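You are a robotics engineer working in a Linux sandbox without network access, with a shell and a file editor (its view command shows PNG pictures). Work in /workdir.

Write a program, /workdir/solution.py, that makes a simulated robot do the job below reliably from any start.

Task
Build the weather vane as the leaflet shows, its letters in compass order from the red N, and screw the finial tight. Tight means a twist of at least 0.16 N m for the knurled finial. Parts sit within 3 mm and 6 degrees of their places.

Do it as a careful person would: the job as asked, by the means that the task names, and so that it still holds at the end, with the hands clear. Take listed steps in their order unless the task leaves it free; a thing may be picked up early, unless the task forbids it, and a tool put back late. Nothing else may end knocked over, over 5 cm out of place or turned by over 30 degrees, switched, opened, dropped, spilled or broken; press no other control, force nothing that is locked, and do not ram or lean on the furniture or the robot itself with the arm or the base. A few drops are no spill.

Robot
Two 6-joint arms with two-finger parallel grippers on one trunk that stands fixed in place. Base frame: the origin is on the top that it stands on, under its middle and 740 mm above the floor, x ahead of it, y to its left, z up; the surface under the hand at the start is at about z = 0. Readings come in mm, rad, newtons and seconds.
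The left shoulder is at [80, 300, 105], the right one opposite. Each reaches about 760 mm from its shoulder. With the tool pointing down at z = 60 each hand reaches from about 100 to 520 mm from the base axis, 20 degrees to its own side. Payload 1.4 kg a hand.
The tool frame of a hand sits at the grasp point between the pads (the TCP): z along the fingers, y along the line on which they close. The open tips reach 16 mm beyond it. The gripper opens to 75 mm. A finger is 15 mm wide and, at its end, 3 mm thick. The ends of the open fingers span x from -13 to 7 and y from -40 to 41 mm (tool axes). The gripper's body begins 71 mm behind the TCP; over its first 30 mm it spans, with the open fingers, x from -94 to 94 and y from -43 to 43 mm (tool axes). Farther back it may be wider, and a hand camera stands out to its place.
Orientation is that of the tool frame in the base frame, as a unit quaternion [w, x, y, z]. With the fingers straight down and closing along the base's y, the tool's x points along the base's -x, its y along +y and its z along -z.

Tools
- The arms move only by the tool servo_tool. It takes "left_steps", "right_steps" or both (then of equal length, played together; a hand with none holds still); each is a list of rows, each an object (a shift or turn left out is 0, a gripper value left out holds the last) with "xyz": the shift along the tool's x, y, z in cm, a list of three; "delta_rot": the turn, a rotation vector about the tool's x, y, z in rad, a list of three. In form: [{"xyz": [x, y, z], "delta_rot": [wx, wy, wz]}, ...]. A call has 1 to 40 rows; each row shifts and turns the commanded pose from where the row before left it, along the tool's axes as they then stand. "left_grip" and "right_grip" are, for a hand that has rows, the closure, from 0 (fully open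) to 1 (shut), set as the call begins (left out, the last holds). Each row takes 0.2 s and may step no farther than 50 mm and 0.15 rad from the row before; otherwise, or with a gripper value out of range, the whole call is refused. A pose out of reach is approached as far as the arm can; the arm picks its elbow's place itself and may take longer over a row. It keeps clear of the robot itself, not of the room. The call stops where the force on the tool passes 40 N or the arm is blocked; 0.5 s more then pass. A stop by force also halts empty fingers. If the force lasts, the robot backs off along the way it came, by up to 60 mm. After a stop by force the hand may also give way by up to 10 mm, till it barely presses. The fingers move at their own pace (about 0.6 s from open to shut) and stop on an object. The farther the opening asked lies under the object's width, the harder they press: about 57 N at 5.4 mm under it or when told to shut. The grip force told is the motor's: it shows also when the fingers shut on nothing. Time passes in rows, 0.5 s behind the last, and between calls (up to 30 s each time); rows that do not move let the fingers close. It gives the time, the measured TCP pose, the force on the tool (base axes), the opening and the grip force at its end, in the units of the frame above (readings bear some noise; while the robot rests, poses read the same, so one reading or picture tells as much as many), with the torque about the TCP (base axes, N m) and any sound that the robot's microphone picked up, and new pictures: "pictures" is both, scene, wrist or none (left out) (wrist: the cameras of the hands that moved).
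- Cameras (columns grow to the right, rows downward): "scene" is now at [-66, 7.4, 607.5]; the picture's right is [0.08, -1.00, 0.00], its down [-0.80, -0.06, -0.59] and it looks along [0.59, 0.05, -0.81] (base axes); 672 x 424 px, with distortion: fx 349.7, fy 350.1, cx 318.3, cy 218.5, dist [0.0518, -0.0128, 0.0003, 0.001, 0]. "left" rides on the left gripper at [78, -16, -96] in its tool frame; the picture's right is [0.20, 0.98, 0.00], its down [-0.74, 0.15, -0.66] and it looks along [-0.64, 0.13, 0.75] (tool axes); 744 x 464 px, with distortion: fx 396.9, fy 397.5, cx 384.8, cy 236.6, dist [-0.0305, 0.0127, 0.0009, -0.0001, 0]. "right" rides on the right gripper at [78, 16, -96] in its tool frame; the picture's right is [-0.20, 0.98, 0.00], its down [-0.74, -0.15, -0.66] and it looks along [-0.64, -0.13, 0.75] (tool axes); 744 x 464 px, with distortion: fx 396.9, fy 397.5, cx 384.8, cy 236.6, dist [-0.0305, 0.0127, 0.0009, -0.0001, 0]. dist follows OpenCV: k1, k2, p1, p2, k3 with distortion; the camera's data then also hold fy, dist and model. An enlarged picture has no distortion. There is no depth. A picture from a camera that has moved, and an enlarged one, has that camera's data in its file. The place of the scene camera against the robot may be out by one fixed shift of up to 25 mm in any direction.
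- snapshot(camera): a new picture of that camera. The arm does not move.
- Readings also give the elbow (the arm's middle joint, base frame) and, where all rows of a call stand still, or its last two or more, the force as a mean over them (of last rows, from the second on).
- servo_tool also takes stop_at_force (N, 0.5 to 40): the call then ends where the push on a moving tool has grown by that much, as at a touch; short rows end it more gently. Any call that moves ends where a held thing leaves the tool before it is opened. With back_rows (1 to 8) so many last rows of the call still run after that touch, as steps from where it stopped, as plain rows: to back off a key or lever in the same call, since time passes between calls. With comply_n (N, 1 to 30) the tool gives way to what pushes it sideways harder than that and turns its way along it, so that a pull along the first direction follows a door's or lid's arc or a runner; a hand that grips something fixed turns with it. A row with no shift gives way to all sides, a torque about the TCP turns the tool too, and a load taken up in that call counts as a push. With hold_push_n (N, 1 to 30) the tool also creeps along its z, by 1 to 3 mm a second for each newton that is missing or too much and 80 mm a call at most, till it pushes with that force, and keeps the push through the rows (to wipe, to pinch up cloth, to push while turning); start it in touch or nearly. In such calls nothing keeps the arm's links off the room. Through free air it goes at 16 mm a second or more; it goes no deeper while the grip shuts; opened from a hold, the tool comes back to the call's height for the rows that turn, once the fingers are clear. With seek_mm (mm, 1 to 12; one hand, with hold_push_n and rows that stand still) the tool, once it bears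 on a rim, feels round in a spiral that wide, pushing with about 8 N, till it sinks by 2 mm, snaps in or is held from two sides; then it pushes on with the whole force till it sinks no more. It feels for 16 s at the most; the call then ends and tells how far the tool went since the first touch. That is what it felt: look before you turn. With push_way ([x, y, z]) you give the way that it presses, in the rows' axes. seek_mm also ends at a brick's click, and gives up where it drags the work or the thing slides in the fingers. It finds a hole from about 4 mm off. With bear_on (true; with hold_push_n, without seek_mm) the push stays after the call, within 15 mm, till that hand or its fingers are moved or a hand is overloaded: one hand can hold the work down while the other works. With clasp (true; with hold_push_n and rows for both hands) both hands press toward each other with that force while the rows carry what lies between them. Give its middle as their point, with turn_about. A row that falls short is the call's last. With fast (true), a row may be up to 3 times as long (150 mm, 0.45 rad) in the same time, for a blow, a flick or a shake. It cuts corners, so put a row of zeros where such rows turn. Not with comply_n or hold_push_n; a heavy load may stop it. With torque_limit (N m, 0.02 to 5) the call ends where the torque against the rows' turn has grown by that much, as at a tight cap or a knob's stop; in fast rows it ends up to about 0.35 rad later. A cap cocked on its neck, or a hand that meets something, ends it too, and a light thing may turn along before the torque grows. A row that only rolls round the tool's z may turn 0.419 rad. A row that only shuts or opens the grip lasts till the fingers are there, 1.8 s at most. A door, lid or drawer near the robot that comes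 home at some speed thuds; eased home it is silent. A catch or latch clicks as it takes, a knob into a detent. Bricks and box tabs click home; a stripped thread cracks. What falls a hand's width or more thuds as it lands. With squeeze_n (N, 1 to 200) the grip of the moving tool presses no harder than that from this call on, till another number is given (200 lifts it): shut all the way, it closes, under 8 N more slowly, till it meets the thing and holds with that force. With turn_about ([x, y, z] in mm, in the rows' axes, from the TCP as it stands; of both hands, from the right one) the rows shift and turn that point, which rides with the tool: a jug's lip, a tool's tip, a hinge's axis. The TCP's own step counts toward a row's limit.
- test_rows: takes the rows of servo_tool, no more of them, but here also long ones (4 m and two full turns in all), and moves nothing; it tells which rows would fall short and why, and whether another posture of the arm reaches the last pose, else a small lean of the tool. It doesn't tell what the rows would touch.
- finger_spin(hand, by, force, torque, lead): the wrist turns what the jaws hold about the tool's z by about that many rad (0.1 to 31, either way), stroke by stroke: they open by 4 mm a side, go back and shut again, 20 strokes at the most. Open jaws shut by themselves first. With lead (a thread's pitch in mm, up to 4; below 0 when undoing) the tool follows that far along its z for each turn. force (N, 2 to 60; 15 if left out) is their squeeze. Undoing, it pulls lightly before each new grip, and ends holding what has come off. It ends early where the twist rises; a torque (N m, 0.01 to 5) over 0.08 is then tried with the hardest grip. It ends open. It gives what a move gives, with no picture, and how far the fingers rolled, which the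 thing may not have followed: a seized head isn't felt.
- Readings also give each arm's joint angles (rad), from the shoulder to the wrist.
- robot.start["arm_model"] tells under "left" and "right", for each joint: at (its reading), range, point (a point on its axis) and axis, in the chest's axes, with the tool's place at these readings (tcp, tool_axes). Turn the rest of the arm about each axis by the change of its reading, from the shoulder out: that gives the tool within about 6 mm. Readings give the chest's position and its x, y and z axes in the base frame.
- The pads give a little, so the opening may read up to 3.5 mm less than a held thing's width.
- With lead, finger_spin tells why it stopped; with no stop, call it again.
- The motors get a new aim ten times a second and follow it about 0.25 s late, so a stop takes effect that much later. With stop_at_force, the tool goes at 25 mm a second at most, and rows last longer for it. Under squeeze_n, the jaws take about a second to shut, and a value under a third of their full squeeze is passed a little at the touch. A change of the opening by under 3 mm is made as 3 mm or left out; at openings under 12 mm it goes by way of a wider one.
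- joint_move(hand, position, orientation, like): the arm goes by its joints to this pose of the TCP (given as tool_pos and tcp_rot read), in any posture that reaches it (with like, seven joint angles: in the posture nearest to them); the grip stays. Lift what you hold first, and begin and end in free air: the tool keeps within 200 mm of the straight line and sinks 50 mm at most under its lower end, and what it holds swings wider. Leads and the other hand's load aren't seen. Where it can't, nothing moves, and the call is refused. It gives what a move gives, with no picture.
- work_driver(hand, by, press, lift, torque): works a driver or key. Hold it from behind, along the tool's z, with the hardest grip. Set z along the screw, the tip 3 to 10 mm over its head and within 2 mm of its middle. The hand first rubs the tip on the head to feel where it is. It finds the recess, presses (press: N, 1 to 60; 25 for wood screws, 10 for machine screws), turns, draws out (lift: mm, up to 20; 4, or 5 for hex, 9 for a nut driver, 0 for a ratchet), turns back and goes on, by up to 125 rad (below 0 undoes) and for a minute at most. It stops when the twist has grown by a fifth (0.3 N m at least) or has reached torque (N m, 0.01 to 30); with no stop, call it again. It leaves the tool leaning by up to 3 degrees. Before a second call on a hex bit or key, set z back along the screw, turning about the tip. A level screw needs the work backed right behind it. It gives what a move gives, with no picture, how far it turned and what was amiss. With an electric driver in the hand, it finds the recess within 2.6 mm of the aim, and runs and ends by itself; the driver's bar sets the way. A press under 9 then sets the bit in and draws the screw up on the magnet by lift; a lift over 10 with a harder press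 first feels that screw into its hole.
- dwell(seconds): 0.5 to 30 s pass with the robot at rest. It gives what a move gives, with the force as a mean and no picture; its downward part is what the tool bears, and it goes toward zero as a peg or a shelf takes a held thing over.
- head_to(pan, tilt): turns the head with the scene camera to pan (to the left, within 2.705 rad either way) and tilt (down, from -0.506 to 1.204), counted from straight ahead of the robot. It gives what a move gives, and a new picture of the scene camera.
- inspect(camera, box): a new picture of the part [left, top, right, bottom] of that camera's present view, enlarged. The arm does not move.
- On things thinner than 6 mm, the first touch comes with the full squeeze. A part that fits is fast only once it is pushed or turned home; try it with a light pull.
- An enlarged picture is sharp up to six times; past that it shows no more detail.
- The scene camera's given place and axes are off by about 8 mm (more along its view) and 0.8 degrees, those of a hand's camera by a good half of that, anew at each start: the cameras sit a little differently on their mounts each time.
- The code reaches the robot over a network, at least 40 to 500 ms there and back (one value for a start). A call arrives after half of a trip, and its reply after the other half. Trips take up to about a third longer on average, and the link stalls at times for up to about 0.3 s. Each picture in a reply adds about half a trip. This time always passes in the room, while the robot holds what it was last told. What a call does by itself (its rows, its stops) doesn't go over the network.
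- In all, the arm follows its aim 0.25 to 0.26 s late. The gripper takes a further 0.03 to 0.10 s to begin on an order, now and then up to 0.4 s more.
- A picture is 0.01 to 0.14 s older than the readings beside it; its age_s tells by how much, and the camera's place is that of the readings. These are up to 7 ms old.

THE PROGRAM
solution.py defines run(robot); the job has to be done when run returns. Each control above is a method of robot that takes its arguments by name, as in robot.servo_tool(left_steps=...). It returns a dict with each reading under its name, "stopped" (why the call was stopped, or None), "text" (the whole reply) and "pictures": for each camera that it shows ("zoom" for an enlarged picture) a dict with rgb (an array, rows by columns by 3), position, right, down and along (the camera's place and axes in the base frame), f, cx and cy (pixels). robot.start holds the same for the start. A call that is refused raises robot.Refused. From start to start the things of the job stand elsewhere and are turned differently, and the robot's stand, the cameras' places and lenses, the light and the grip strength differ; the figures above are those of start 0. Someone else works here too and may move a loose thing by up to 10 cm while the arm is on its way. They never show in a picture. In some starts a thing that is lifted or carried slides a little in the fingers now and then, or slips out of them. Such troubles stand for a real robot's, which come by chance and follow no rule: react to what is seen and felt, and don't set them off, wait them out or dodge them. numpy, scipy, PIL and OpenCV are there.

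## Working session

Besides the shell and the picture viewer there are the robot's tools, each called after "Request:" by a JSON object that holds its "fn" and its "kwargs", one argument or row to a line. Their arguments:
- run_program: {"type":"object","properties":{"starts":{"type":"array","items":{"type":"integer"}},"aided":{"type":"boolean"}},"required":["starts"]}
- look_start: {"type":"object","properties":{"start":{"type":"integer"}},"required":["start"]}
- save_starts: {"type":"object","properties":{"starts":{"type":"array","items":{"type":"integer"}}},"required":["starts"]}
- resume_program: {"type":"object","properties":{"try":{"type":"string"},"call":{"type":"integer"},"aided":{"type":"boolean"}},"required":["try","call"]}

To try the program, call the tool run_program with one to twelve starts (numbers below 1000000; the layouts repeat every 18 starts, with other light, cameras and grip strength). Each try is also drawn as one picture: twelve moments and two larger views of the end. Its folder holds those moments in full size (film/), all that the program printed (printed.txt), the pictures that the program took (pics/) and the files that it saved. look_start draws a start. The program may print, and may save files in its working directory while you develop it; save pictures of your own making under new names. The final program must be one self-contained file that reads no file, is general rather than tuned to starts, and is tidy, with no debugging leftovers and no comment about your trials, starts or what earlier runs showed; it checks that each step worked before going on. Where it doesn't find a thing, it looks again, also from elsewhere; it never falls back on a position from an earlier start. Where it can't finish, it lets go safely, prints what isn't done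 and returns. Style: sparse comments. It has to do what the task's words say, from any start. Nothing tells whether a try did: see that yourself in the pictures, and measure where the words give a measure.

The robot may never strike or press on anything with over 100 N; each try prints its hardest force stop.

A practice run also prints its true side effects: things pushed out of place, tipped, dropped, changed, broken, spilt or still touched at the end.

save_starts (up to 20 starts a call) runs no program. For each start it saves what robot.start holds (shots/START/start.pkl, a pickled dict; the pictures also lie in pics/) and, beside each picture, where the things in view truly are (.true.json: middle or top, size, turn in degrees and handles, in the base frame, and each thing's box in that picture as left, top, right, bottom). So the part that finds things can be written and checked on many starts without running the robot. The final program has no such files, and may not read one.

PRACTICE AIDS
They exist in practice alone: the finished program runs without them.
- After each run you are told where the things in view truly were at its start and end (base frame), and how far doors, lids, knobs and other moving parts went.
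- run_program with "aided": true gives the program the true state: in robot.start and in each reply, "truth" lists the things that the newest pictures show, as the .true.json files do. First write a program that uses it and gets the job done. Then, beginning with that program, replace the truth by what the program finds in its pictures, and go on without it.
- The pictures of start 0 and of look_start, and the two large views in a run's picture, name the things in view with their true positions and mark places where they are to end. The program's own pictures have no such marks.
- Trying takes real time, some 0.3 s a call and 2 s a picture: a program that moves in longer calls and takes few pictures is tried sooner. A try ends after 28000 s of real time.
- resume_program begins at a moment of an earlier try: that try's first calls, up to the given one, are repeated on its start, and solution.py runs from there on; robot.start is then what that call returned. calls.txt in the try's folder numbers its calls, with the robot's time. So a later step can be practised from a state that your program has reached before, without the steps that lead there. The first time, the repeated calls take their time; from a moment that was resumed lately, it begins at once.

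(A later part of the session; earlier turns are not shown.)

```bash
cd /workdir; cat dev/lg.sh; awk '$2=="c404",$2=="c527"' runs/026_start0/log.txt | grep -v -E "CHECK" | cut -c1-260 | head -90
```

```text
#!/bin/bash
# lg.sh RUN [pattern to leave out]
grep -v -E " (${2:-measure|off|locate|review|CHECKPOINT|post|pick|gripped}) " /workdir/runs/$1*/log.txt | cut -c1-${W:-200}
431s c404 i115 turn four-way hub -2.29 520.8 -80.4
431s c404 i115 measure ((four-w (0.78/391 0.38/233)) (foot (0.93/445 0.93/55)) (east l (0.74/311 0.33/114)) (west l (0.82/381 0.00/0))) ([0.72 1.87 -5.27 1.5] [0.13 -0.33 -0.22 0.52] [0.16 -0.04 0 0])
431s c404 i116 swept 30 [0.72 -0.4 28.1]
431s c404 i116 PLAN north letter left peg 4.2 6 0 0
431s c404 i116 post right 68 1.74 131.6
434s c406 i116 locate right 0.7 8 6 [4.32 1.04]
436s c408 i117 locate left 0.77 3 3 [0.77 0.64]
438s c410 i118 measure ((north  (0.78/91 0.90/166))) ([0.01 0.24 0.06 0.16] [-0.23 0.44 -0.46 1.72])
440s c413 i119 measure ((north  (1.00/29 0.89/170))) ([-0.14 0.21 0.37 0.42] [0.19 0.47 -0.01 0.89])
440s c413 i120 pick miss [-1.05 0.67 -0.86]
441s c415 i120 width 4.9 [-0.35 -1.05 0.08]
444s c418 i120 measure ((north  (0.00/0 0.90/128))) ([-0.85 -0.04 -0.72 0.16] [-0.6 0.49 -0.33 2.4])
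444s c418 i121 DELIVER peg 1.73 0
444s c418 i121 post right 0 0.75 131.8
447s c420 i121 locate left 0.82 8 7 [3.28 0.43]
450s c424 i122 turn four-way hub 1.15 735 -21.8
451s c424 i122 measure ((north  (0.84/164 0.73/97 0.71/274)) (four-w (0.78/394 0.86/254 0.74/259)) (foot (0.90/287 0.96/245 0.91/150)) (long s (0.93/21 0.84/22 0.59/23))) ([-0.29 0 -0.48 1.16] [1.13 -0.81 0.07 0.1] [-0.33 -0.44 -0.43 1.04] [0.31 0.02 -0 0] [0.
451s c424 i123 off [0.24 -2.13 11.4] [-0.8 -1.57 0.52] [0.11 0.15 0.12]
455s c428 i123 measure ((north  (0.84/156 0.70/112 0.78/306)) (four-w (0.78/383 0.87/253 0.69/248)) (foot (0.92/284 0.96/199 0.92/128)) (long s (0.87/26 0.92/21 0.44/21))) ([-0.62 -1.21 0.24 0.17] [-0.39 -0.88 -0.39 0.15] [-0.31 -0.49 -0.36 0.22] [-0.22 0.01 -
455s c428 i124 off [0.97 -0.82 7] [0.17 -0.77 0.07] [0.11 0.13 0.12]
459s c432 i124 measure ((north  (0.85/159 0.72/104 0.76/330)) (four-w (0.82/382 0.89/262 0.73/250)) (foot (0.91/303 0.95/209 0.95/124)) (long s (0.79/32 0.93/25 0.77/23))) ([-0.31 -0.44 -0.02 0.18] [0.05 0.51 0.15 0.07] [-0.26 -0.46 -0.4 0.29] [0 -0.04 -0 0] [
459s c432 i125 off [-1.91 -0.44 5.51] [0.44 0.1 -0.33] [0.1 0.14 0.1]
463s c436 i125 measure ((north  (0.86/164 0.66/98 0.69/323)) (four-w (0.79/380 0.88/248 0.77/262)) (foot (0.92/303 0.95/197 0.96/122)) (long s (0.81/32 0.86/24 0.72/28))) ([0.11 -0.35 0.31 0.25] [0.43 0.28 0.28 0.14] [-0.27 -0.45 -0.41 0.26] [-0.01 0.01 -0 0] 
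463s c436 i126 off [-0.4 -1.92 4.4] [-0.18 -0.06 -0.12] [0.1 0.14 0.11]
466s c440 i126 measure ((north  (0.82/156 0.74/112 0.73/319)) (four-w (0.81/382 0.84/256 0.78/254)) (foot (0.90/302 0.99/199 0.97/124)) (long s (0.85/30 0.85/23 0.77/22))) ([-0.3 0.03 -0.45 0.21] [0.52 -0.07 0.49 0.15] [-0.3 -0.44 -0.51 0.23] [0.22 -0.04 -0 0]
466s c440 i127 off [-0.09 -0.9 5.02] [0.04 -0.09 0.05] [0.1 0.14 0.1]
470s c444 i127 measure ((north  (0.84/148 0.67/96 0.73/354)) (four-w (0.83/380 0.84/240 0.72/240)) (foot (0.90/320 0.97/217 0.95/108)) (long s (0.87/55 0.88/27 0.97/54))) ([0.15 0.11 -0.28 0.06] [-0.22 -0.16 0.32 0.21] [-0.16 -0.41 -0.6 0.36] [-0.02 -0 -0 0] [
470s c444 i128 off [-0.46 0.25 -5.69] [-0.23 0.12 -0.42] [0.11 0.17 0.11]
474s c448 i128 measure ((north  (0.84/143 0.80/79 0.77/351)) (four-w (0.81/376 0.87/224 0.72/234)) (foot (0.90/349 0.98/225 0.95/93)) (long s (0.89/56 0.86/35 0.95/79))) ([-0.04 -0.1 0.33 0.28] [-0.17 -0.5 -1.67 0.51] [0.04 -0.34 -0.23 1.18] [-0.19 -0.05 0 0] 
474s c448 i129 off [-0.56 0.1 -17.6] [-0.2 0.08 -0.65] [0.12 0.2 0.11]
479s c453 i129 turn four-way hub 1.15 1204 69.8
479s c453 i129 measure ((north  (0.78/298 0.78/149 0.58/456)) (four-w (0.75/231 0.80/114 0.69/196)) (foot (0.94/252 0.95/197 0.96/128))) ([0.34 -0.01 -2.66 0.85] [2.22 -0.06 0.2 0.49] [-0.07 0.1 -0.87 0.7] [-0.28 -0.27 0.03 1.85] [0.21 0.18 0 0])
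479s c453 i130 seated north letter 0.68 [-0.04 0.1 -0.87] [0.03 -0.59 0.37]
479s c453 i130 PLAN south letter left peg 8.95 6 0 -120
484s c456 i130 locate right 0.67 9 7 [3.31 0.45]
486s c458 i131 measure ((east l (0.76/341 0.34/283)) (four-w (0.80/379 0.75/249)) (foot (0.90/326 1.00/58))) ([0.23 1.75 0.03 0.11] [0.04 -0.07 0.43 2.97] [-0.26 -0.08 0.18 1.55] [-0.12 -0.09 -0 0])
488s c461 i132 measure ((east l (0.82/169 0.37/253)) (four-w (0.81/374 0.77/244)) (foot (0.91/326 1.00/66))) ([-2.01 -0.56 -0.08 0.68] [0.17 -0.06 0.23 2.42] [-0.16 -0.06 0.12 1.53] [-0.03 -0.01 -0 0])
490s c464 i133 measure ((east l (0.75/160 0.38/258)) (four-w (0.79/371 0.80/248)) (foot (0.91/326 0.97/30))) ([-0.22 -0.08 -0.2 0.33] [0.08 -0.21 -0.14 2.4] [0.02 -0.05 -0.19 1.74] [-0.03 -0.01 0 0])
492s c467 i134 measure ((east l (0.81/139 0.53/250)) (four-w (0.80/371 0.84/283)) (foot (0.91/326 0.95/75))) ([-0.38 0.28 0.8 0.46] [0.24 -0.13 -0.08 2.2] [-0.14 0.03 -0.12 2.1] [0.01 0 -0 0])
494s c470 i135 measure ((east l (0.82/138 0.46/243)) (four-w (0.79/370 0.84/278)) (foot (0.90/326 0.97/75))) ([-0.09 0.31 -0.04 0.23] [-0.05 -0.22 -0.26 1.5] [-0.23 0.04 0.01 2.15] [-0.07 -0.01 -0 0])
495s c471 i136 pick miss [2.85 -1.22 1.7]
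509s c477 i136 turn four-way hub 2.29 303.5 -26.5
510s c477 i136 measure ((four-w (0.00/0 0.54/278)) (foot (0.95/77 1.00/122)) (north  (0.00/11 0.71/399)) (west l (0.51/52 0.14/175)) (east l (0.00/0 0.32/272))) ([1.99 1.76 -0.96 1.38] [-0.01 -0.06 0 0.92] [0.87 0.24 0 0])
510s c477 i137 swept -80 [1.01 -1.87 -78.5]
510s c477 i137 PLAN south letter left peg 7.46 6 0 -30
514s c479 i137 locate right 0.56 11 7 [5.62 0.72]
516s c481 i138 measure ((north  (0.41/252 0.27/247)) (four-w (0.75/351 0.65/187)) (foot (0.93/297 0.81/151))) ([-0.76 0.03 -0.69 0.13] [-0.23 -0 -0.18 2.24] [0.22 -0.09 0.13 2.01] [-0.7 -0.23 0 0])
516s c481 i139 TROUBLE the north letter is not where it was
527s c497 i139 turn four-way hub -3.53 450.5 -137.5
528s c497 i139 review cup rack 0.78 True 0.97
528s c497 i139 review letter rack 0.87 True 1
528s c497 i139 review north letter 0.71 True 0.97
528s c497 i139 review south letter 0.72 True 1
528s c497 i139 review long sleeve 0.94 True 0.8
528s c497 i139 review fish pointer 0.79 True 0.7
528s c497 i139 review brass sleeve 0.93 True 1
528s c497 i139 review finial 0.76 True 0.86
528s c497 i139 review wind cup 0.73 True 1
528s c497 i139 review wind cup 0.73 True 0.76
528s c497 i139 review wind cup 0.62 True 1
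528s c497 i139 review three-way hub 0.7 True 0.83
529s c497 i140 PLAN south letter left peg 7.31 6 0 -30
533s c499 i140 locate left 0.57 9 3 [1.19 0.95]
535s c501 i141 measure ((east l (0.00/0 0.56/264)) (four-w (0.00/0 0.75/251)) (foot (0.81/131 0.96/69))) ([0.08 -0.01 0.59 0.22] [-0.12 0 -0.52 1.56] [0.12 0.07 0.08 1.01] [-0.07 -0.15 -0 0])
539s c504 i142 measure ((east l (0.00/0 0.46/249)) (four-w (0.00/0 0.70/251)) (foot (0.83/165 0.92/129))) ([-2.05 -0.15 -1.19 0.4] [0.06 -0.02 -0.19 4.86] [0.04 0.01 0.07 3.23] [-0.05 0.03 -0 0])
541s c507 i143 measure ((east l (0.00/0 0.47/260)) (four-w (0.00/0 0.78/258)) (foot (0.81/205 0.97/90))) ([0.91 0.55 -0.08 0.28] [-0.11 0.03 0.11 4.76] [-0.03 0.02 0 3.27] [-0.03 0.02 -0 0])
543s c510 i144 measure ((east l (0.00/0 0.39/245)) (four-w (0.00/0 0.79/289)) (foot (0.84/183 0.99/145))) ([0.87 0.22 -0.7 0.07] [0.07 0 -0.15 2.75] [-0 0.14 0.04 1.89] [-0.01 -0.02 0 0])
543s c510 i145 TROUBLE the east letter is not where it was
554s c525 i145 turn four-way hub -1.24 355.4 -130.1
555s c525 i145 review cup rack 0.78 True 0.97
555s c525 i145 review letter rack 0.87 True 1
555s c525 i145 review east letter 0.17 True 0.03
555s c525 i145 review south letter 0.72 True 1
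555s c525 i145 review long sleeve 0.94 True 0.8
555s c525 i145 review fish pointer 0.79 True 0.72
555s c525 i145 review brass sleeve 0.93 True 1
555s c525 i145 review finial 0.76 True 0.86
555s c525 i145 review wind cup 0.74 True 1
555s c525 i145 review wind cup 0.71 True 0.73
555s c525 i145 review wind cup 0.64 True 1
555s c525 i145 review three-way hub 0.7 True 0.83
558s c527 i146 locate left 0.53 8 4 [5.63 0.77]
```

View /workdir/runs/026_start0/film.png

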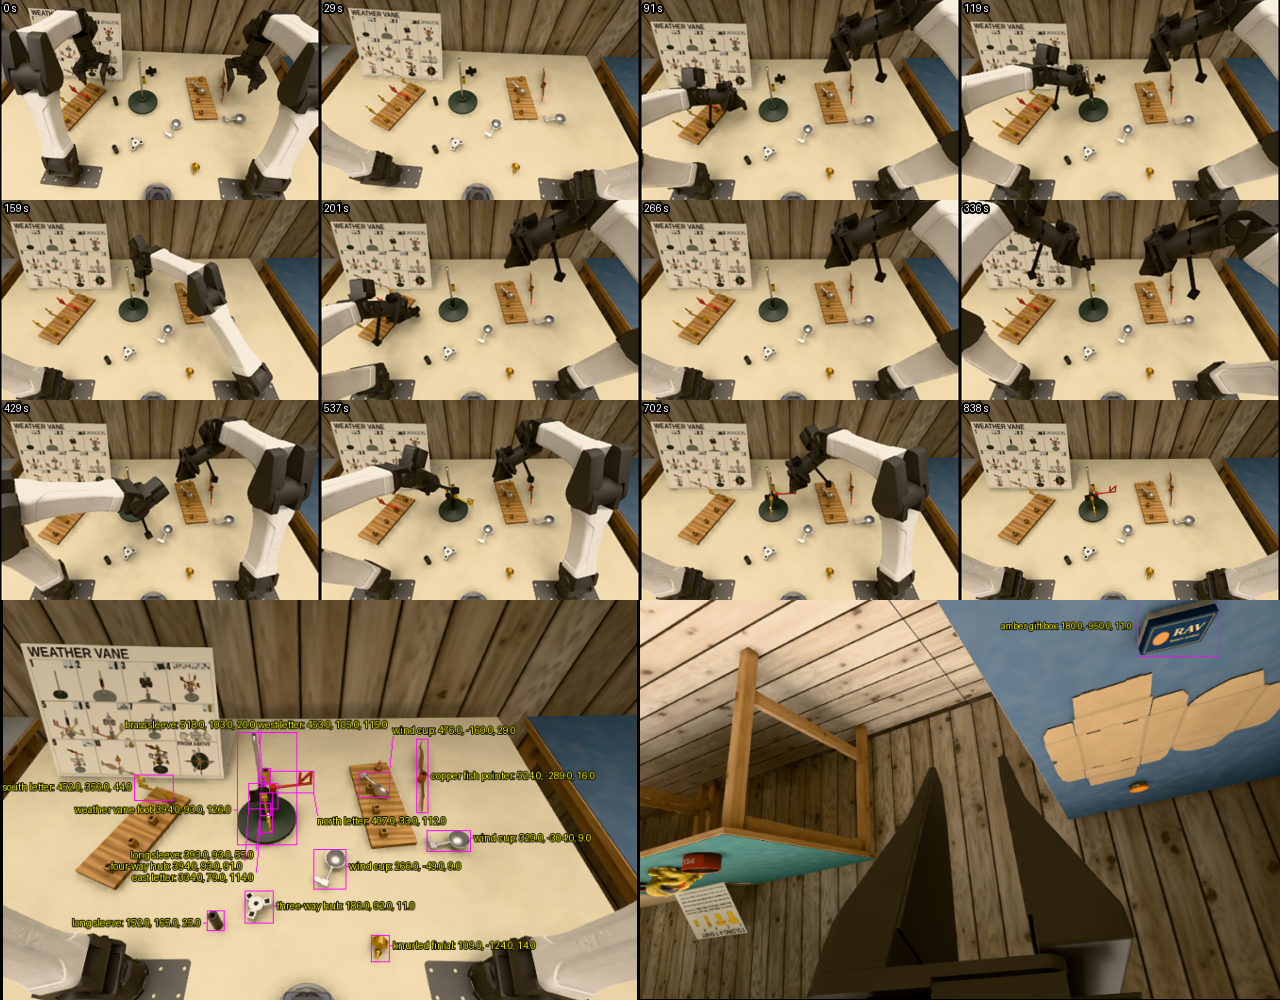

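```bash
cd /workdir; cat dev/sh.py; cat src/e_fit.py; python dev/sh.py 026_start0 131 135 138 144
```

```text
import sys,cv2,glob,numpy as np
d=sys.argv[1]; ims=[]
for n in sys.argv[2:]:
    im=cv2.imread(glob.glob(f'/workdir/runs/{d}*/i{int(n):03d}_*.jpg')[0]); cv2.putText(im,n,(4,16),0,0.6,(0,0,255),2); ims.append(im)
W=max(i.shape[1] for i in ims)
out=np.vstack([np.pad(i,((0,0),(0,W-i.shape[1]),(0,0))) for i in ims])
if W>1600: out=cv2.resize(out,None,fx=1600/W,fy=1600/W,interpolation=cv2.INTER_AREA)
cv2.imwrite('/tmp/m.png',out)


# ---------------------------------------------------------------- fitting solids to pictures

class Frame:
    """A pose relative to a parent. With sigma (mm, then degrees; the parent's axes) a fit may move it."""

    def __init__(self, T, parent=None, sigma=None, solid=None):
        self.T, self.parent, self.solid = T, parent, solid
        self.expect(T, sigma)

    def expect(self, T, sigma):
        self.mean = T
        self.sigma = None if sigma is None else np.r_[sigma[:3], np.radians(sigma[3:])]

    def chain(self):
        return [self] + (self.parent.chain() if self.parent else [])

    def world(self):
        return self.parent.world() @ self.T if self.parent else self.T

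    def offset(self):
        return np.r_[self.T[:3, 3] - self.mean[:3, 3], rotvec(self.T[:3, :3] @ self.mean[:3, :3].T)]


class View:
    """An undistorted picture, the frame of its camera, and the things that may block its sight."""

    def __init__(self, rgb, f, centre, frame, blockers=(), inner=0.5):
        self.rgb, self.f, self.centre, self.frame = rgb, f, np.asarray(centre, float), frame
        self.blockers, self.inner = list(blockers), inner
        self.size = vec(rgb.shape[1], rgb.shape[0])
        self.smooth = cv2.GaussianBlur(rgb.astype(np.float32), (0, 0), 0.8)
        fine = np.linalg.norm(np.diff(self.smooth[::4], axis=1), axis=2)
        self.floor = max(1.2, 2.5 * float(np.median(fine)))
        self.maps = {}

    def pixels(self, C):
        return C[..., :2] / np.maximum(C[..., 2:], 1.0) * self.f + self.centre

    def project(self, P):
        return self.pixels(apply(inv(self.frame.world()), P))

    def ray(self, u):
        T = self.frame.world()
        return T[:3, 3], unit(np.insert((np.asarray(u) - self.centre) / self.f, 2, 1.0, -1)) @ T[:3, :3].T

    def on_level(self, u, z):
        o, d = self.ray(u)
        return o + d * (z - o[2]) / d[..., 2:]

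    def inside(self, u, border=3):
        return ((u >= border) & (u < self.size - border)).all(-1)

    def edge_maps(self, scale):
        """Edge strength in eight directions, shrunk by scale and spread by a pixel."""
        if scale not in self.maps:
            small = cv2.resize(self.smooth, None, fx=1 / scale, fy=1 / scale, interpolation=cv2.INTER_AREA)
            gx, gy = cv2.Sobel(small, cv2.CV_32F, 1, 0) / 8, cv2.Sobel(small, cv2.CV_32F, 0, 1) / 8
            xx, xy, yy = (gx * gx).sum(2), (gx * gy).sum(2), (gy * gy).sum(2)
            g = np.sqrt(xx + yy)
            angle = 0.5 * np.arctan2(2 * xy, xx - yy)
            ridge = np.clip(g / (cv2.GaussianBlur(g, (0, 0), 2.0) + 0.5 * self.floor) - 0.7, 0, 1)
            strength = ridge * g / (g + 1.5 * self.floor)
            maps = [cv2.GaussianBlur(cv2.dilate(strength * np.cos(angle - k * PI / 8) ** 8, np.ones((2, 2))),
                                     (0, 0), 0.7) for k in range(8)]
            self.maps[scale] = np.stack(maps).astype(np.float32)
        return self.maps[scale]


class Outline:
    """The edge points of one body that one view can see."""

    def __init__(self, view, body, others=(), most=500, self_hiding=True):
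        solid, W, cam = body.solid, body.world(), view.frame.world()
        M = inv(cam) @ W
        eye = inv(M)[:3, 3]
        i, rim = solid.edges_from(eye)
        C = apply(M, solid.P[i])
        u = view.pixels(C)
        t = view.pixels(C + solid.tangent[i] @ M[:3, :3].T * 0.1) - u
        span = np.linalg.norm(t, axis=1) * np.maximum(C[:, 2], 1.0) / view.f * 10
        k = np.nonzero(view.inside(u) & (C[:, 2] > 20) & (span > 0.3))[0]
        share = max(1.0, len(k) / most)
        k = k[(np.arange(int(len(k) / share)) * share).astype(int)]
        self.whole = float((solid.length[i[k]] * span[k]).sum()) * share
        if self_hiding and len(k):
            k = k[~solid.hides(eye, solid.P[i[k]], solid.owner[i[k]])]
        for other, grow in [(b, 0.2) for b in others if b is not body] + view.blockers:
            if len(k) and other is not body:
                O = inv(other.world())
                k = k[~other.solid.hides(apply(O, cam[:3, 3]), apply(O @ W, solid.P[i[k]]), grow=grow)]
        self.view, self.body = view, body
        self.P, self.u, self.rim = solid.P[i[k]], u[k], rim[k]
        t = t[k] / np.linalg.norm(t[k], axis=1)[:, None]
        self.normal = np.c_[-t[:, 1], t[:, 0]]
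        outward = view.pixels(C[k] + (solid.na + solid.nb)[i[k]] @ M[:3, :3].T * 0.1) - self.u
        self.normal[(outward * self.normal).sum(1) < 0] *= -1
        self.mm = C[k, 2] / view.f
        self.weight = solid.length[i[k]] * span[k] * share * np.where(self.rim, 1.0, view.inner)
        self.shift = np.zeros(2)

    def scores(self, scale, reach):
        """How well the outline lies on edges, for every shift of up to reach cells either way."""
        maps = self.view.edge_maps(scale)
        _, h, w = maps.shape
        k = np.round(np.arctan2(self.normal[:, 1], self.normal[:, 0]) / (PI / 8)).astype(int) % 8
        c = np.round((self.u + 0.5) / scale).astype(int)
        d = np.arange(-reach, reach + 1)
        x, y = np.clip(c[:, :1] + d, 0, w - 1), np.clip(c[:, 1:] + d, 0, h - 1)
        found = maps.ravel()[((k * h)[:, None] + y)[:, :, None] * w + x[:, None, :]]
        return np.tensordot(self.weight.astype(np.float32), found, 1)

    def match(self, reach_mm):
        """Finds for each point the likeliest edge along its normal."""
        view, n = self.view, self.normal
        if not len(n):
            self.target, self.found = np.zeros(0), np.zeros(0)
            return
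        reach = max(2.0, reach_mm / float(np.median(self.mm)))
        s = np.arange(-math.ceil(reach) - 2, math.ceil(reach) + 3, dtype=np.float32)
        t = np.c_[n[:, 1], -n[:, 0]]
        line = (self.u + self.shift)[:, None] + n[:, None] * s[:, None]

        def colours(side):
            grid = (line + t[:, None] * side).astype(np.float32)
            return cv2.remap(view.smooth, grid[..., 0], grid[..., 1], cv2.INTER_LINEAR, borderMode=cv2.BORDER_REPLICATE)

        a, b, c = colours(-1.5), colours(0.0), colours(1.5)
        mean = (a + b + c) / 3
        g = np.linalg.norm(mean[:, 2:] - mean[:, :-2], axis=2) / 2
        across = np.linalg.norm(a - c, axis=2)[:, 2:-2] / 3
        lo, mid, hi = g[:, :-2], g[:, 1:-1], g[:, 2:]
        peak = (mid >= lo) & (mid > hi) & (mid > view.floor) & (across < 0.55 * mid + 0.3 * view.floor)
        worth = peak * mid / (mid + 4 * view.floor) * np.exp(-(s[2:-2] / reach) ** 2)
        r, j = np.arange(len(n)), worth.argmax(1)
        lo, mid, hi = lo[r, j], mid[r, j], hi[r, j]
        fine = np.clip(0.5 * (lo - hi) / np.minimum(lo - 2 * mid + hi, -1e-6), -0.5, 0.5)
        self.target = ((self.u + self.shift) * n).sum(1) + s[2:-2][j] + fine
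        self.found = peak[r, j] * mid / (mid + 1.5 * view.floor)

    def misses(self):
        """Distances (mm) from the matched edges, with the points and their gradients in the world."""
        cam = self.view.frame.world()
        X = apply(self.body.world(), self.P)
        C = apply(inv(cam), X)
        r = ((self.view.pixels(C) * self.normal).sum(1) - self.target) * self.mm
        g = np.c_[self.normal, -(self.normal * C[:, :2]).sum(1) / C[:, 2]]
        return r, X, g @ cam[:3, :3].T

    def support(self):
        """The share of the outline that lies on an edge."""
        if not len(self.P):
            return 0.0
        r = self.misses()[0]
        good = (self.found > 0) * np.exp(-(r / (0.3 + 0.9 * self.mm)) ** 4)
        return float((good * self.weight).sum() / self.weight.sum())


class Fit:
    """Moves the free frames till the edges of the bodies lie on the edges in the views."""

    def __init__(self, views, bodies, search=0.0, reaches=(2.5, 1.8, 1.2, 0.8, 0.6), most=500, pairs=None, others=(), loose=None):
        self.before = {frame: frame.T for frame in loose or {}}
        for frame in self.before:
            frame.expect(frame.T, loose[frame])
        self.pairs = pairs or [(v, b) for v in views for b in bodies]
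        frames = [f for v, b in self.pairs for f in v.frame.chain() + b.chain() if f.sigma is not None]
        self.frames = list(dict.fromkeys(frames))
        for k, reach in enumerate(reaches):
            self.outlines = [Outline(v, b, list(bodies) + list(others), most) for v, b in self.pairs]
            if k == 0 and search:
                self.find_shifts(search)
            for o in self.outlines:
                o.match(reach)
            if k == 0 and search:
                self.step(None)
            for _ in range(3):
                self.step(reach)
        for frame in self.before:
            frame.expect(frame.T, None)

    def undo(self):
        for frame, T in self.before.items():
            frame.T = T

    def find_shifts(self, search):
        """Bodies that can only move together against a camera are looked for together."""
        groups = {}
        for o in self.outlines:
            if len(o.P) > 5:
                apart = set(o.view.frame.chain()) ^ set(o.body.chain())
                loose = frozenset(f for f in apart if f.sigma is not None and f.sigma[:3].max() > 1.5)
                if loose:
                    groups.setdefault((o.view, loose), []).append(o)
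        for group in groups.values():
            mm = float(np.median(np.concatenate([o.mm for o in group])))
            scale = int(np.clip(round(max(0.55, search / 25) / mm), 1, 6))
            reach = max(2, int(search / mm / scale))
            d = np.arange(-reach, reach + 1)
            total = sum(o.scores(scale, reach) for o in group) * (1 - 0.12 * (d ** 2 + d[:, None] ** 2) / reach ** 2)
            y, x = np.unravel_index(total.argmax(), total.shape)
            for o in group:
                o.shift = vec(d[x], d[y]) * scale

    def step(self, reach):
        n = 6 * len(self.frames)
        H, b = np.zeros((n, n)), np.zeros(n)
        worlds = [f.world() for f in self.frames]
        for o in self.outlines:
            if not len(o.P):
                continue
            r, X, g = o.misses()
            w = o.weight * o.found / 12.0 / (0.1 ** 2 + (0.35 * o.mm) ** 2)
            if reach:
                w = w / (1 + (r / (0.25 * reach + 0.4 * o.mm)) ** 2) ** 2
            J = np.zeros((len(r), n))
            for k, (f, W) in enumerate(zip(self.frames, worlds)):
                sign = (f in o.body.chain()) - (f in o.view.frame.chain())
                if sign:
                    J[:, 6 * k:6 * k + 3] = sign * g @ W[:3, :3]
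                    J[:, 6 * k + 3:6 * k + 6] = sign * np.cross(X - W[:3, 3], g) @ W[:3, :3]
            H += J.T @ (J * w[:, None])
            b += J.T @ (w * r)
        for k, f in enumerate(self.frames):
            A = np.kron(np.eye(2), f.T[:3, :3]) / f.sigma[:, None]
            H[6 * k:6 * k + 6, 6 * k:6 * k + 6] += A.T @ A
            b[6 * k:6 * k + 6] += A.T @ (f.offset() / f.sigma)
        self.H = H
        if n:
            d = -np.linalg.solve(H, b)
            for k, f in enumerate(self.frames):
                f.T = f.T @ pose(d[6 * k:6 * k + 3], rot(d[6 * k + 3:6 * k + 6]))

    def support(self, body=None, view=None):
        chosen = [o for o in self.outlines if body in (None, o.body) and view in (None, o.view)]
        total = sum(o.weight.sum() for o in chosen)
        return sum(o.support() * o.weight.sum() for o in chosen) / total if total else 0.0

    def seen(self, body=None, view=None):
        """Length (mm) of outline in sight."""
        return sum(o.weight.sum() for o in self.outlines if body in (None, o.body) and view in (None, o.view))

    def doubt(self, body, point, against=None):
        """Covariance of where a point of a body lies, in the world or against another frame."""
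        X = apply(body.world(), point)
        J = np.zeros((3, len(self.H)))
        for k, f in enumerate(self.frames):
            sign = (f in body.chain()) - (against is not None and f in against.chain())
            W = f.world()
            J[:, 6 * k:6 * k + 3] = sign * W[:3, :3]
            J[:, 6 * k + 3:6 * k + 6] = sign * np.cross(W[:3, :3].T, X - W[:3, 3]).T
        return J @ np.linalg.solve(self.H, J.T)
```

View /tmp/m.png

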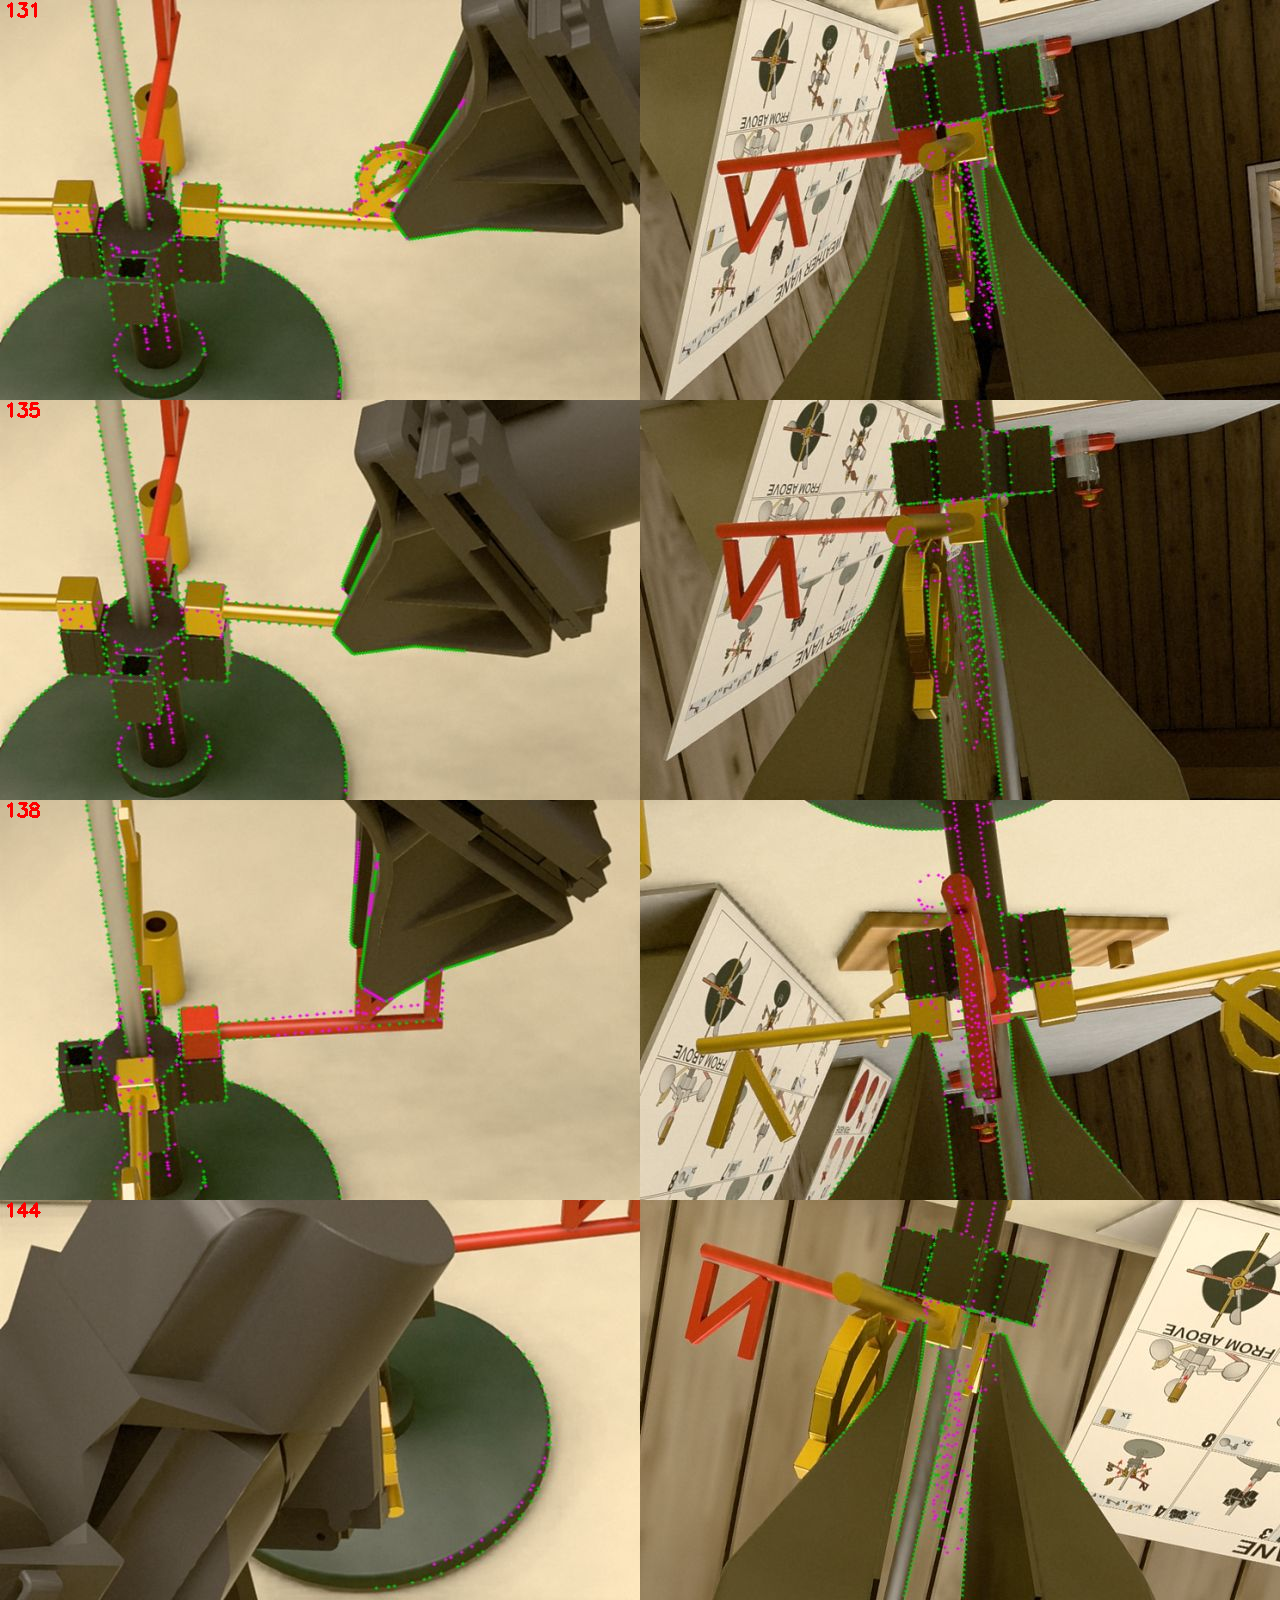

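```bash
cd /workdir; awk '$2=="c108",$2=="c272"' runs/026_start0/log.txt | grep -E " (off|TROUBLE|DELIVER|post|seated|width|STOP) " | cut -c1-160; echo; awk '$2=="c30",$2=="c204"' runs/026_start2/log.txt | grep -E " (off|TROUBLE|DELIVER|post|seated|width|STOP|PLAN) " | cut -c1-160; grep -E " i[1-3] " runs/026_start2/log.txt | cut -c1-200; python dev/sh.py 026_start2 0 1 2
```

```text
125s c108 i24 post right 19 2.39 103.4
137s c122 i29 width 14.3 [1.21 -0.68 0.09]
140s c125 i30 DELIVER slide 3.04 0
140s c125 i30 post right 0 1.35 106.4
147s c131 i32 off [8.67 3.02 6.92] [-0.97 -2.27 0.85] [0.24 0.23 0.27]
150s c135 i33 off [1.65 1.91 4.4] [-0.71 0.09 -0.66] [0.22 0.16 0.74]
154s c139 i34 off [-0.31 0.8 4.67] [-0.15 0.18 -0.22] [0.2 0.16 0.34]
157s c143 i35 off [-2.47 1.28 4.12] [0.81 1.78 -0.34] [0.25 0.16 0.31]
161s c147 i36 off [2.15 0.42 13.3] [0.36 -0.38 0.38] [0.3 0.24 0.3]
165s c151 i37 off [-0.06 -0.38 5.32] [-0.02 0.12 -0.13] [0.25 0.18 0.26]
168s c155 i38 off [-0.89 -0.47 5.31] [2.48 2.75 -0] [0.25 0.18 0.25]
173s c159 i39 off [-1.02 -0.71 9.55] [0.88 -0.58 0.23] [0.29 0.18 0.41]
176s c163 i40 off [-0.36 0.48 3.92] [-0.39 -0.14 -0.29] [0.25 0.16 0.73]
179s c167 i41 off [-1.2 0.82 1.96] [-0.11 1.43 -0.33] [0.24 0.17 1.36]
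183s c171 i42 off [1.01 1.62 12.6] [1.04 0.61 -0.68] [0.27 0.2 0.22]
187s c175 i43 off [0.08 0.03 4.36] [-0.32 -0.15 0.23] [0.24 0.15 0.63]
191s c179 i44 off [-1.07 0.51 2.13] [0.01 1.12 -0.02] [0.24 0.15 0.75]
191s c179 i44 TROUBLE the four-way hub does not go in
207s c195 i45 DELIVER slide 2.65 0
207s c195 i45 post right 17 2.72 130.1
223s c203 i54 off [-1.49 -10.6 10.7] [2.59 -0.12 4.16] [0.21 0.09 0.19]
227s c207 i55 off [-0.22 -0.86 3.5] [-1.05 0.43 0.06] [0.19 0.09 0.31]
231s c211 i56 off [-1.47 0.34 5.07] [-0.46 0.07 -0.23] [0.19 0.09 0.34]
235s c215 i57 off [-0.91 3.39 3.46] [-0.06 0.06 -0.4] [0.19 0.09 0.42]
239s c219 i58 off [-1.52 0.43 3.52] [-0.09 -0.16 -0.19] [0.17 0.09 0.33]
242s c223 i59 off [1.01 0.03 3.6] [-0.09 -0.16 0.12] [0.17 0.09 0.48]
245s c227 i60 off [-0.04 0.17 -1.49] [-0.5 0.75 -0.05] [0.18 0.09 0.5]
249s c231 i61 off [-1.13 -8.17 13.8] [0.99 0.38 -0.12] [0.16 0.1 0.3]
253s c235 i62 off [-0.04 1.05 5.1] [-0.15 -0.35 0.25] [0.13 0.09 0.22]
256s c239 i63 off [-1.2 -0.43 5.61] [-0.39 -0.16 -0.05] [0.13 0.09 0.14]
260s c243 i64 off [1.12 0.86 5.5] [0.23 -0.16 0.17] [0.13 0.09 0.14]
264s c247 i65 off [-0.17 -0.48 4.94] [-0.24 0.21 -0.2] [0.13 0.09 0.15]
267s c251 i66 off [-0.43 -0.91 -9.01] [-0.23 0.22 -0.22] [0.12 0.09 0.47]
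271s c255 i67 off [-0.51 -0.25 -64.7] [0.8 0.53 -0.79] [0.08 0.08 0.17]
275s c259 i68 off [0.34 -0.15 -112.4] [-0.1 0.5 0.08] [0.1 0.08 0.14]
279s c263 i69 off [0.34 -0.59 -162] [-0.19 0.27 -0.17] [0.11 0.09 0.14]
282s c267 i70 off [0.16 -0.66 -172.2] [-0.18 0.26 -0.05] [0.12 0.1 0.16]

42s c30 i1 PLAN long sleeve left slide 7.39 18 0 0
53s c35 i3 TROUBLE the long sleeve is not where it was
70s c52 i6 PLAN long sleeve right slide 6.8 18 0 0
79s c61 i9 width 16.4 [1.34 1.46 -1.08]
81s c64 i10 DELIVER slide 8.04 0
86s c69 i12 off [-2.01 -6.44 12.1] [0.24 -0.39 0.04] [2.94 2.16 1.06]
88s c72 i13 off [1.54 -2.67 4.28] [0.01 -0.09 0.42] [1.48 1.2 0.44]
90s c75 i14 off [1.59 2.32 5.06] [0.4 0.01 0.06] [1.43 1.25 0.45]
92s c78 i15 off [-1.21 -0.81 4.23] [0.07 -0.35 0.03] [1.5 1.22 0.45]
94s c81 i16 off [0.68 2.25 4.04] [0.05 0.87 -0.25] [1.43 1.23 0.42]
97s c84 i17 off [-0.96 -1.54 4.69] [0.18 -0.48 0.18] [1.5 1.22 0.46]
99s c87 i18 off [-0.04 0.89 5.26] [-0.28 0.49 -0.19] [1.52 1.25 0.46]
100s c90 i19 off [-1.28 1.18 0.97] [-0.49 1.63 -0.31] [1.47 1.24 1.92]
103s c93 i20 off [-0.36 -0.21 13.1] [-0.01 0.16 -0.04] [2.35 2.02 0.91]
105s c96 i21 off [-0.99 -0.25 4.85] [-0.12 0.1 -0.19] [1.47 1.2 0.45]
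107s c99 i22 off [1.31 -0.83 3.12] [0.06 -0.77 0.2] [1.45 1.2 0.44]
109s c102 i23 off [0.93 1.05 5.14] [-0.02 0.59 0.1] [1.43 1.22 0.43]
112s c105 i24 off [0.64 -0.99 3.17] [0.01 -0.38 0.42] [1.47 1.21 0.43]
114s c108 i25 off [-0.39 1.13 5.43] [0.12 0.21 -0.31] [1.53 1.24 0.46]
116s c111 i26 off [-0.32 -0.71 4.16] [-0.19 -0.05 0.09] [1.49 1.21 0.44]
118s c114 i27 off [-0.93 -0.59 0.98] [-0.49 1.51 0.01] [1.48 1.23 0.68]
121s c117 i28 off [-0.62 -1.84 13.8] [-0.55 0.08 -0.05] [2.57 2.1 1.01]
123s c120 i29 off [0.27 1.07 4.33] [-0 0.35 -0.19] [1.44 1.2 0.44]
125s c123 i30 off [-0.26 -0.62 4.16] [0.12 0.05 0.18] [1.45 1.19 0.44]
126s c126 i31 off [-1.27 -0.5 1.06] [-0.17 1.38 -0.06] [1.49 1.24 1.93]
129s c129 i32 off [0.58 -2.23 13.5] [-0.34 -0.53 0.26] [2.42 2.04 0.98]
131s c132 i33 off [0.52 0.37 4.22] [-0.13 0.13 -0.27] [1.52 1.22 0.45]
133s c135 i34 off [-1.1 0.51 1.09] [-0.52 1.67 -0.4] [1.5 1.23 1.91]
133s c135 i34 TROUBLE the long sleeve does not go in
146s c150 i35 DELIVER slide 6.28 0
155s c155 i37 off [-1.53 7.07 7.83] [1.44 -2.53 1.55] [0.18 0.14 0.21]
157s c158 i38 off [-1.36 -3.27 6.71] [-0.89 0.14 0.8] [0.18 0.13 0.18]
160s c161 i39 off [-0.19 1.92 5.19] [0.28 0.1 0.68] [0.17 0.13 0.18]
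162s c164 i40 off [0.87 -0.26 3.45] [0.43 -0.01 0.23] [0.18 0.13 0.19]
164s c167 i41 off [0.77 -0.35 -2.48] [0.21 0.26 -1.13] [0.19 0.13 0.97]
167s c170 i42 off [-1.54 -0.55 13.4] [-0.69 -0.24 -0.59] [0.19 0.14 0.2]
169s c173 i43 off [0.78 -2.12 3.3] [-0.32 0.23 0.2] [0.18 0.13 0.19]
172s c176 i44 off [0.48 1.71 5.89] [0.58 0.12 -0.05] [0.17 0.13 0.18]
175s c179 i45 off [-0.21 1.51 4.19] [0.27 -0.21 -0.7] [0.18 0.13 0.19]
177s c182 i46 off [-0.39 -0.86 4.23] [-0.35 0.1 0.24] [0.18 0.13 0.18]
179s c185 i47 off [-0.18 -0.94 -8.16] [-0.54 -0.01 0.14] [0.18 0.13 0.99]
183s c188 i48 off [0.38 0.14 -58.2] [0.15 0.01 0] [0.13 0.12 0.18]
186s c191 i49 off [0.22 0.94 -87] [1.28 -0.25 -0.89] [0.13 0.12 0.2]
190s c194 i50 off [-0.48 0.79 -143.4] [0.91 0.9 -0.54] [0.13 0.15 0.22]
193s c197 i51 off [0.15 0.42 -200.8] [0.04 0.26 0.17] [0.12 0.18 0.15]
196s c200 i52 off [-0.08 0.6 -222.4] [0.24 0.03 -0.9] [0.13 0.16 0.13]
40s c30 i1 CHECKPOINT 30
42s c30 i1 PLAN long sleeve left slide 7.39 18 0 0
52s c33 i1 locate left 0 10 0 [0 0]
53s c35 i2 measure ((long s (0.00/0 0.36/155))) ([6.29 -4.68 -1.68 7.65] [-0.7 0.52 0.02 0.3])
53s c35 i3 TROUBLE the long sleeve is not where it was
62s c50 i3 review letter rack 0.88 True 1
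62s c50 i3 review west letter 0.81 True 0.78
62s c50 i3 review east letter 0.77 True 0.92
62s c50 i3 review north letter 0.75 True 0.97
62s c50 i3 review south letter 0.65 True 0.87
62s c50 i3 review cup rack 0.76 True 0.97
63s c50 i3 review long sleeve 0.93 True 1
63s c50 i3 review long sleeve 0.87 True 1
63s c50 i3 review four-way hub 0.69 True 1
63s c50 i3 review brass sleeve 0.95 True 1
63s c50 i3 review finial 0.77 True 1
63s c50 i3 review wind cup 0.73 True 1
63s c50 i3 review wind cup 0.77 True 1
63s c50 i3 review three-way hub 0.77 True 0.92
63s c50 i3 review fish pointer 0.83 True 0.61
63s c50 i3 review wind cup 0.72 True 0.84
```

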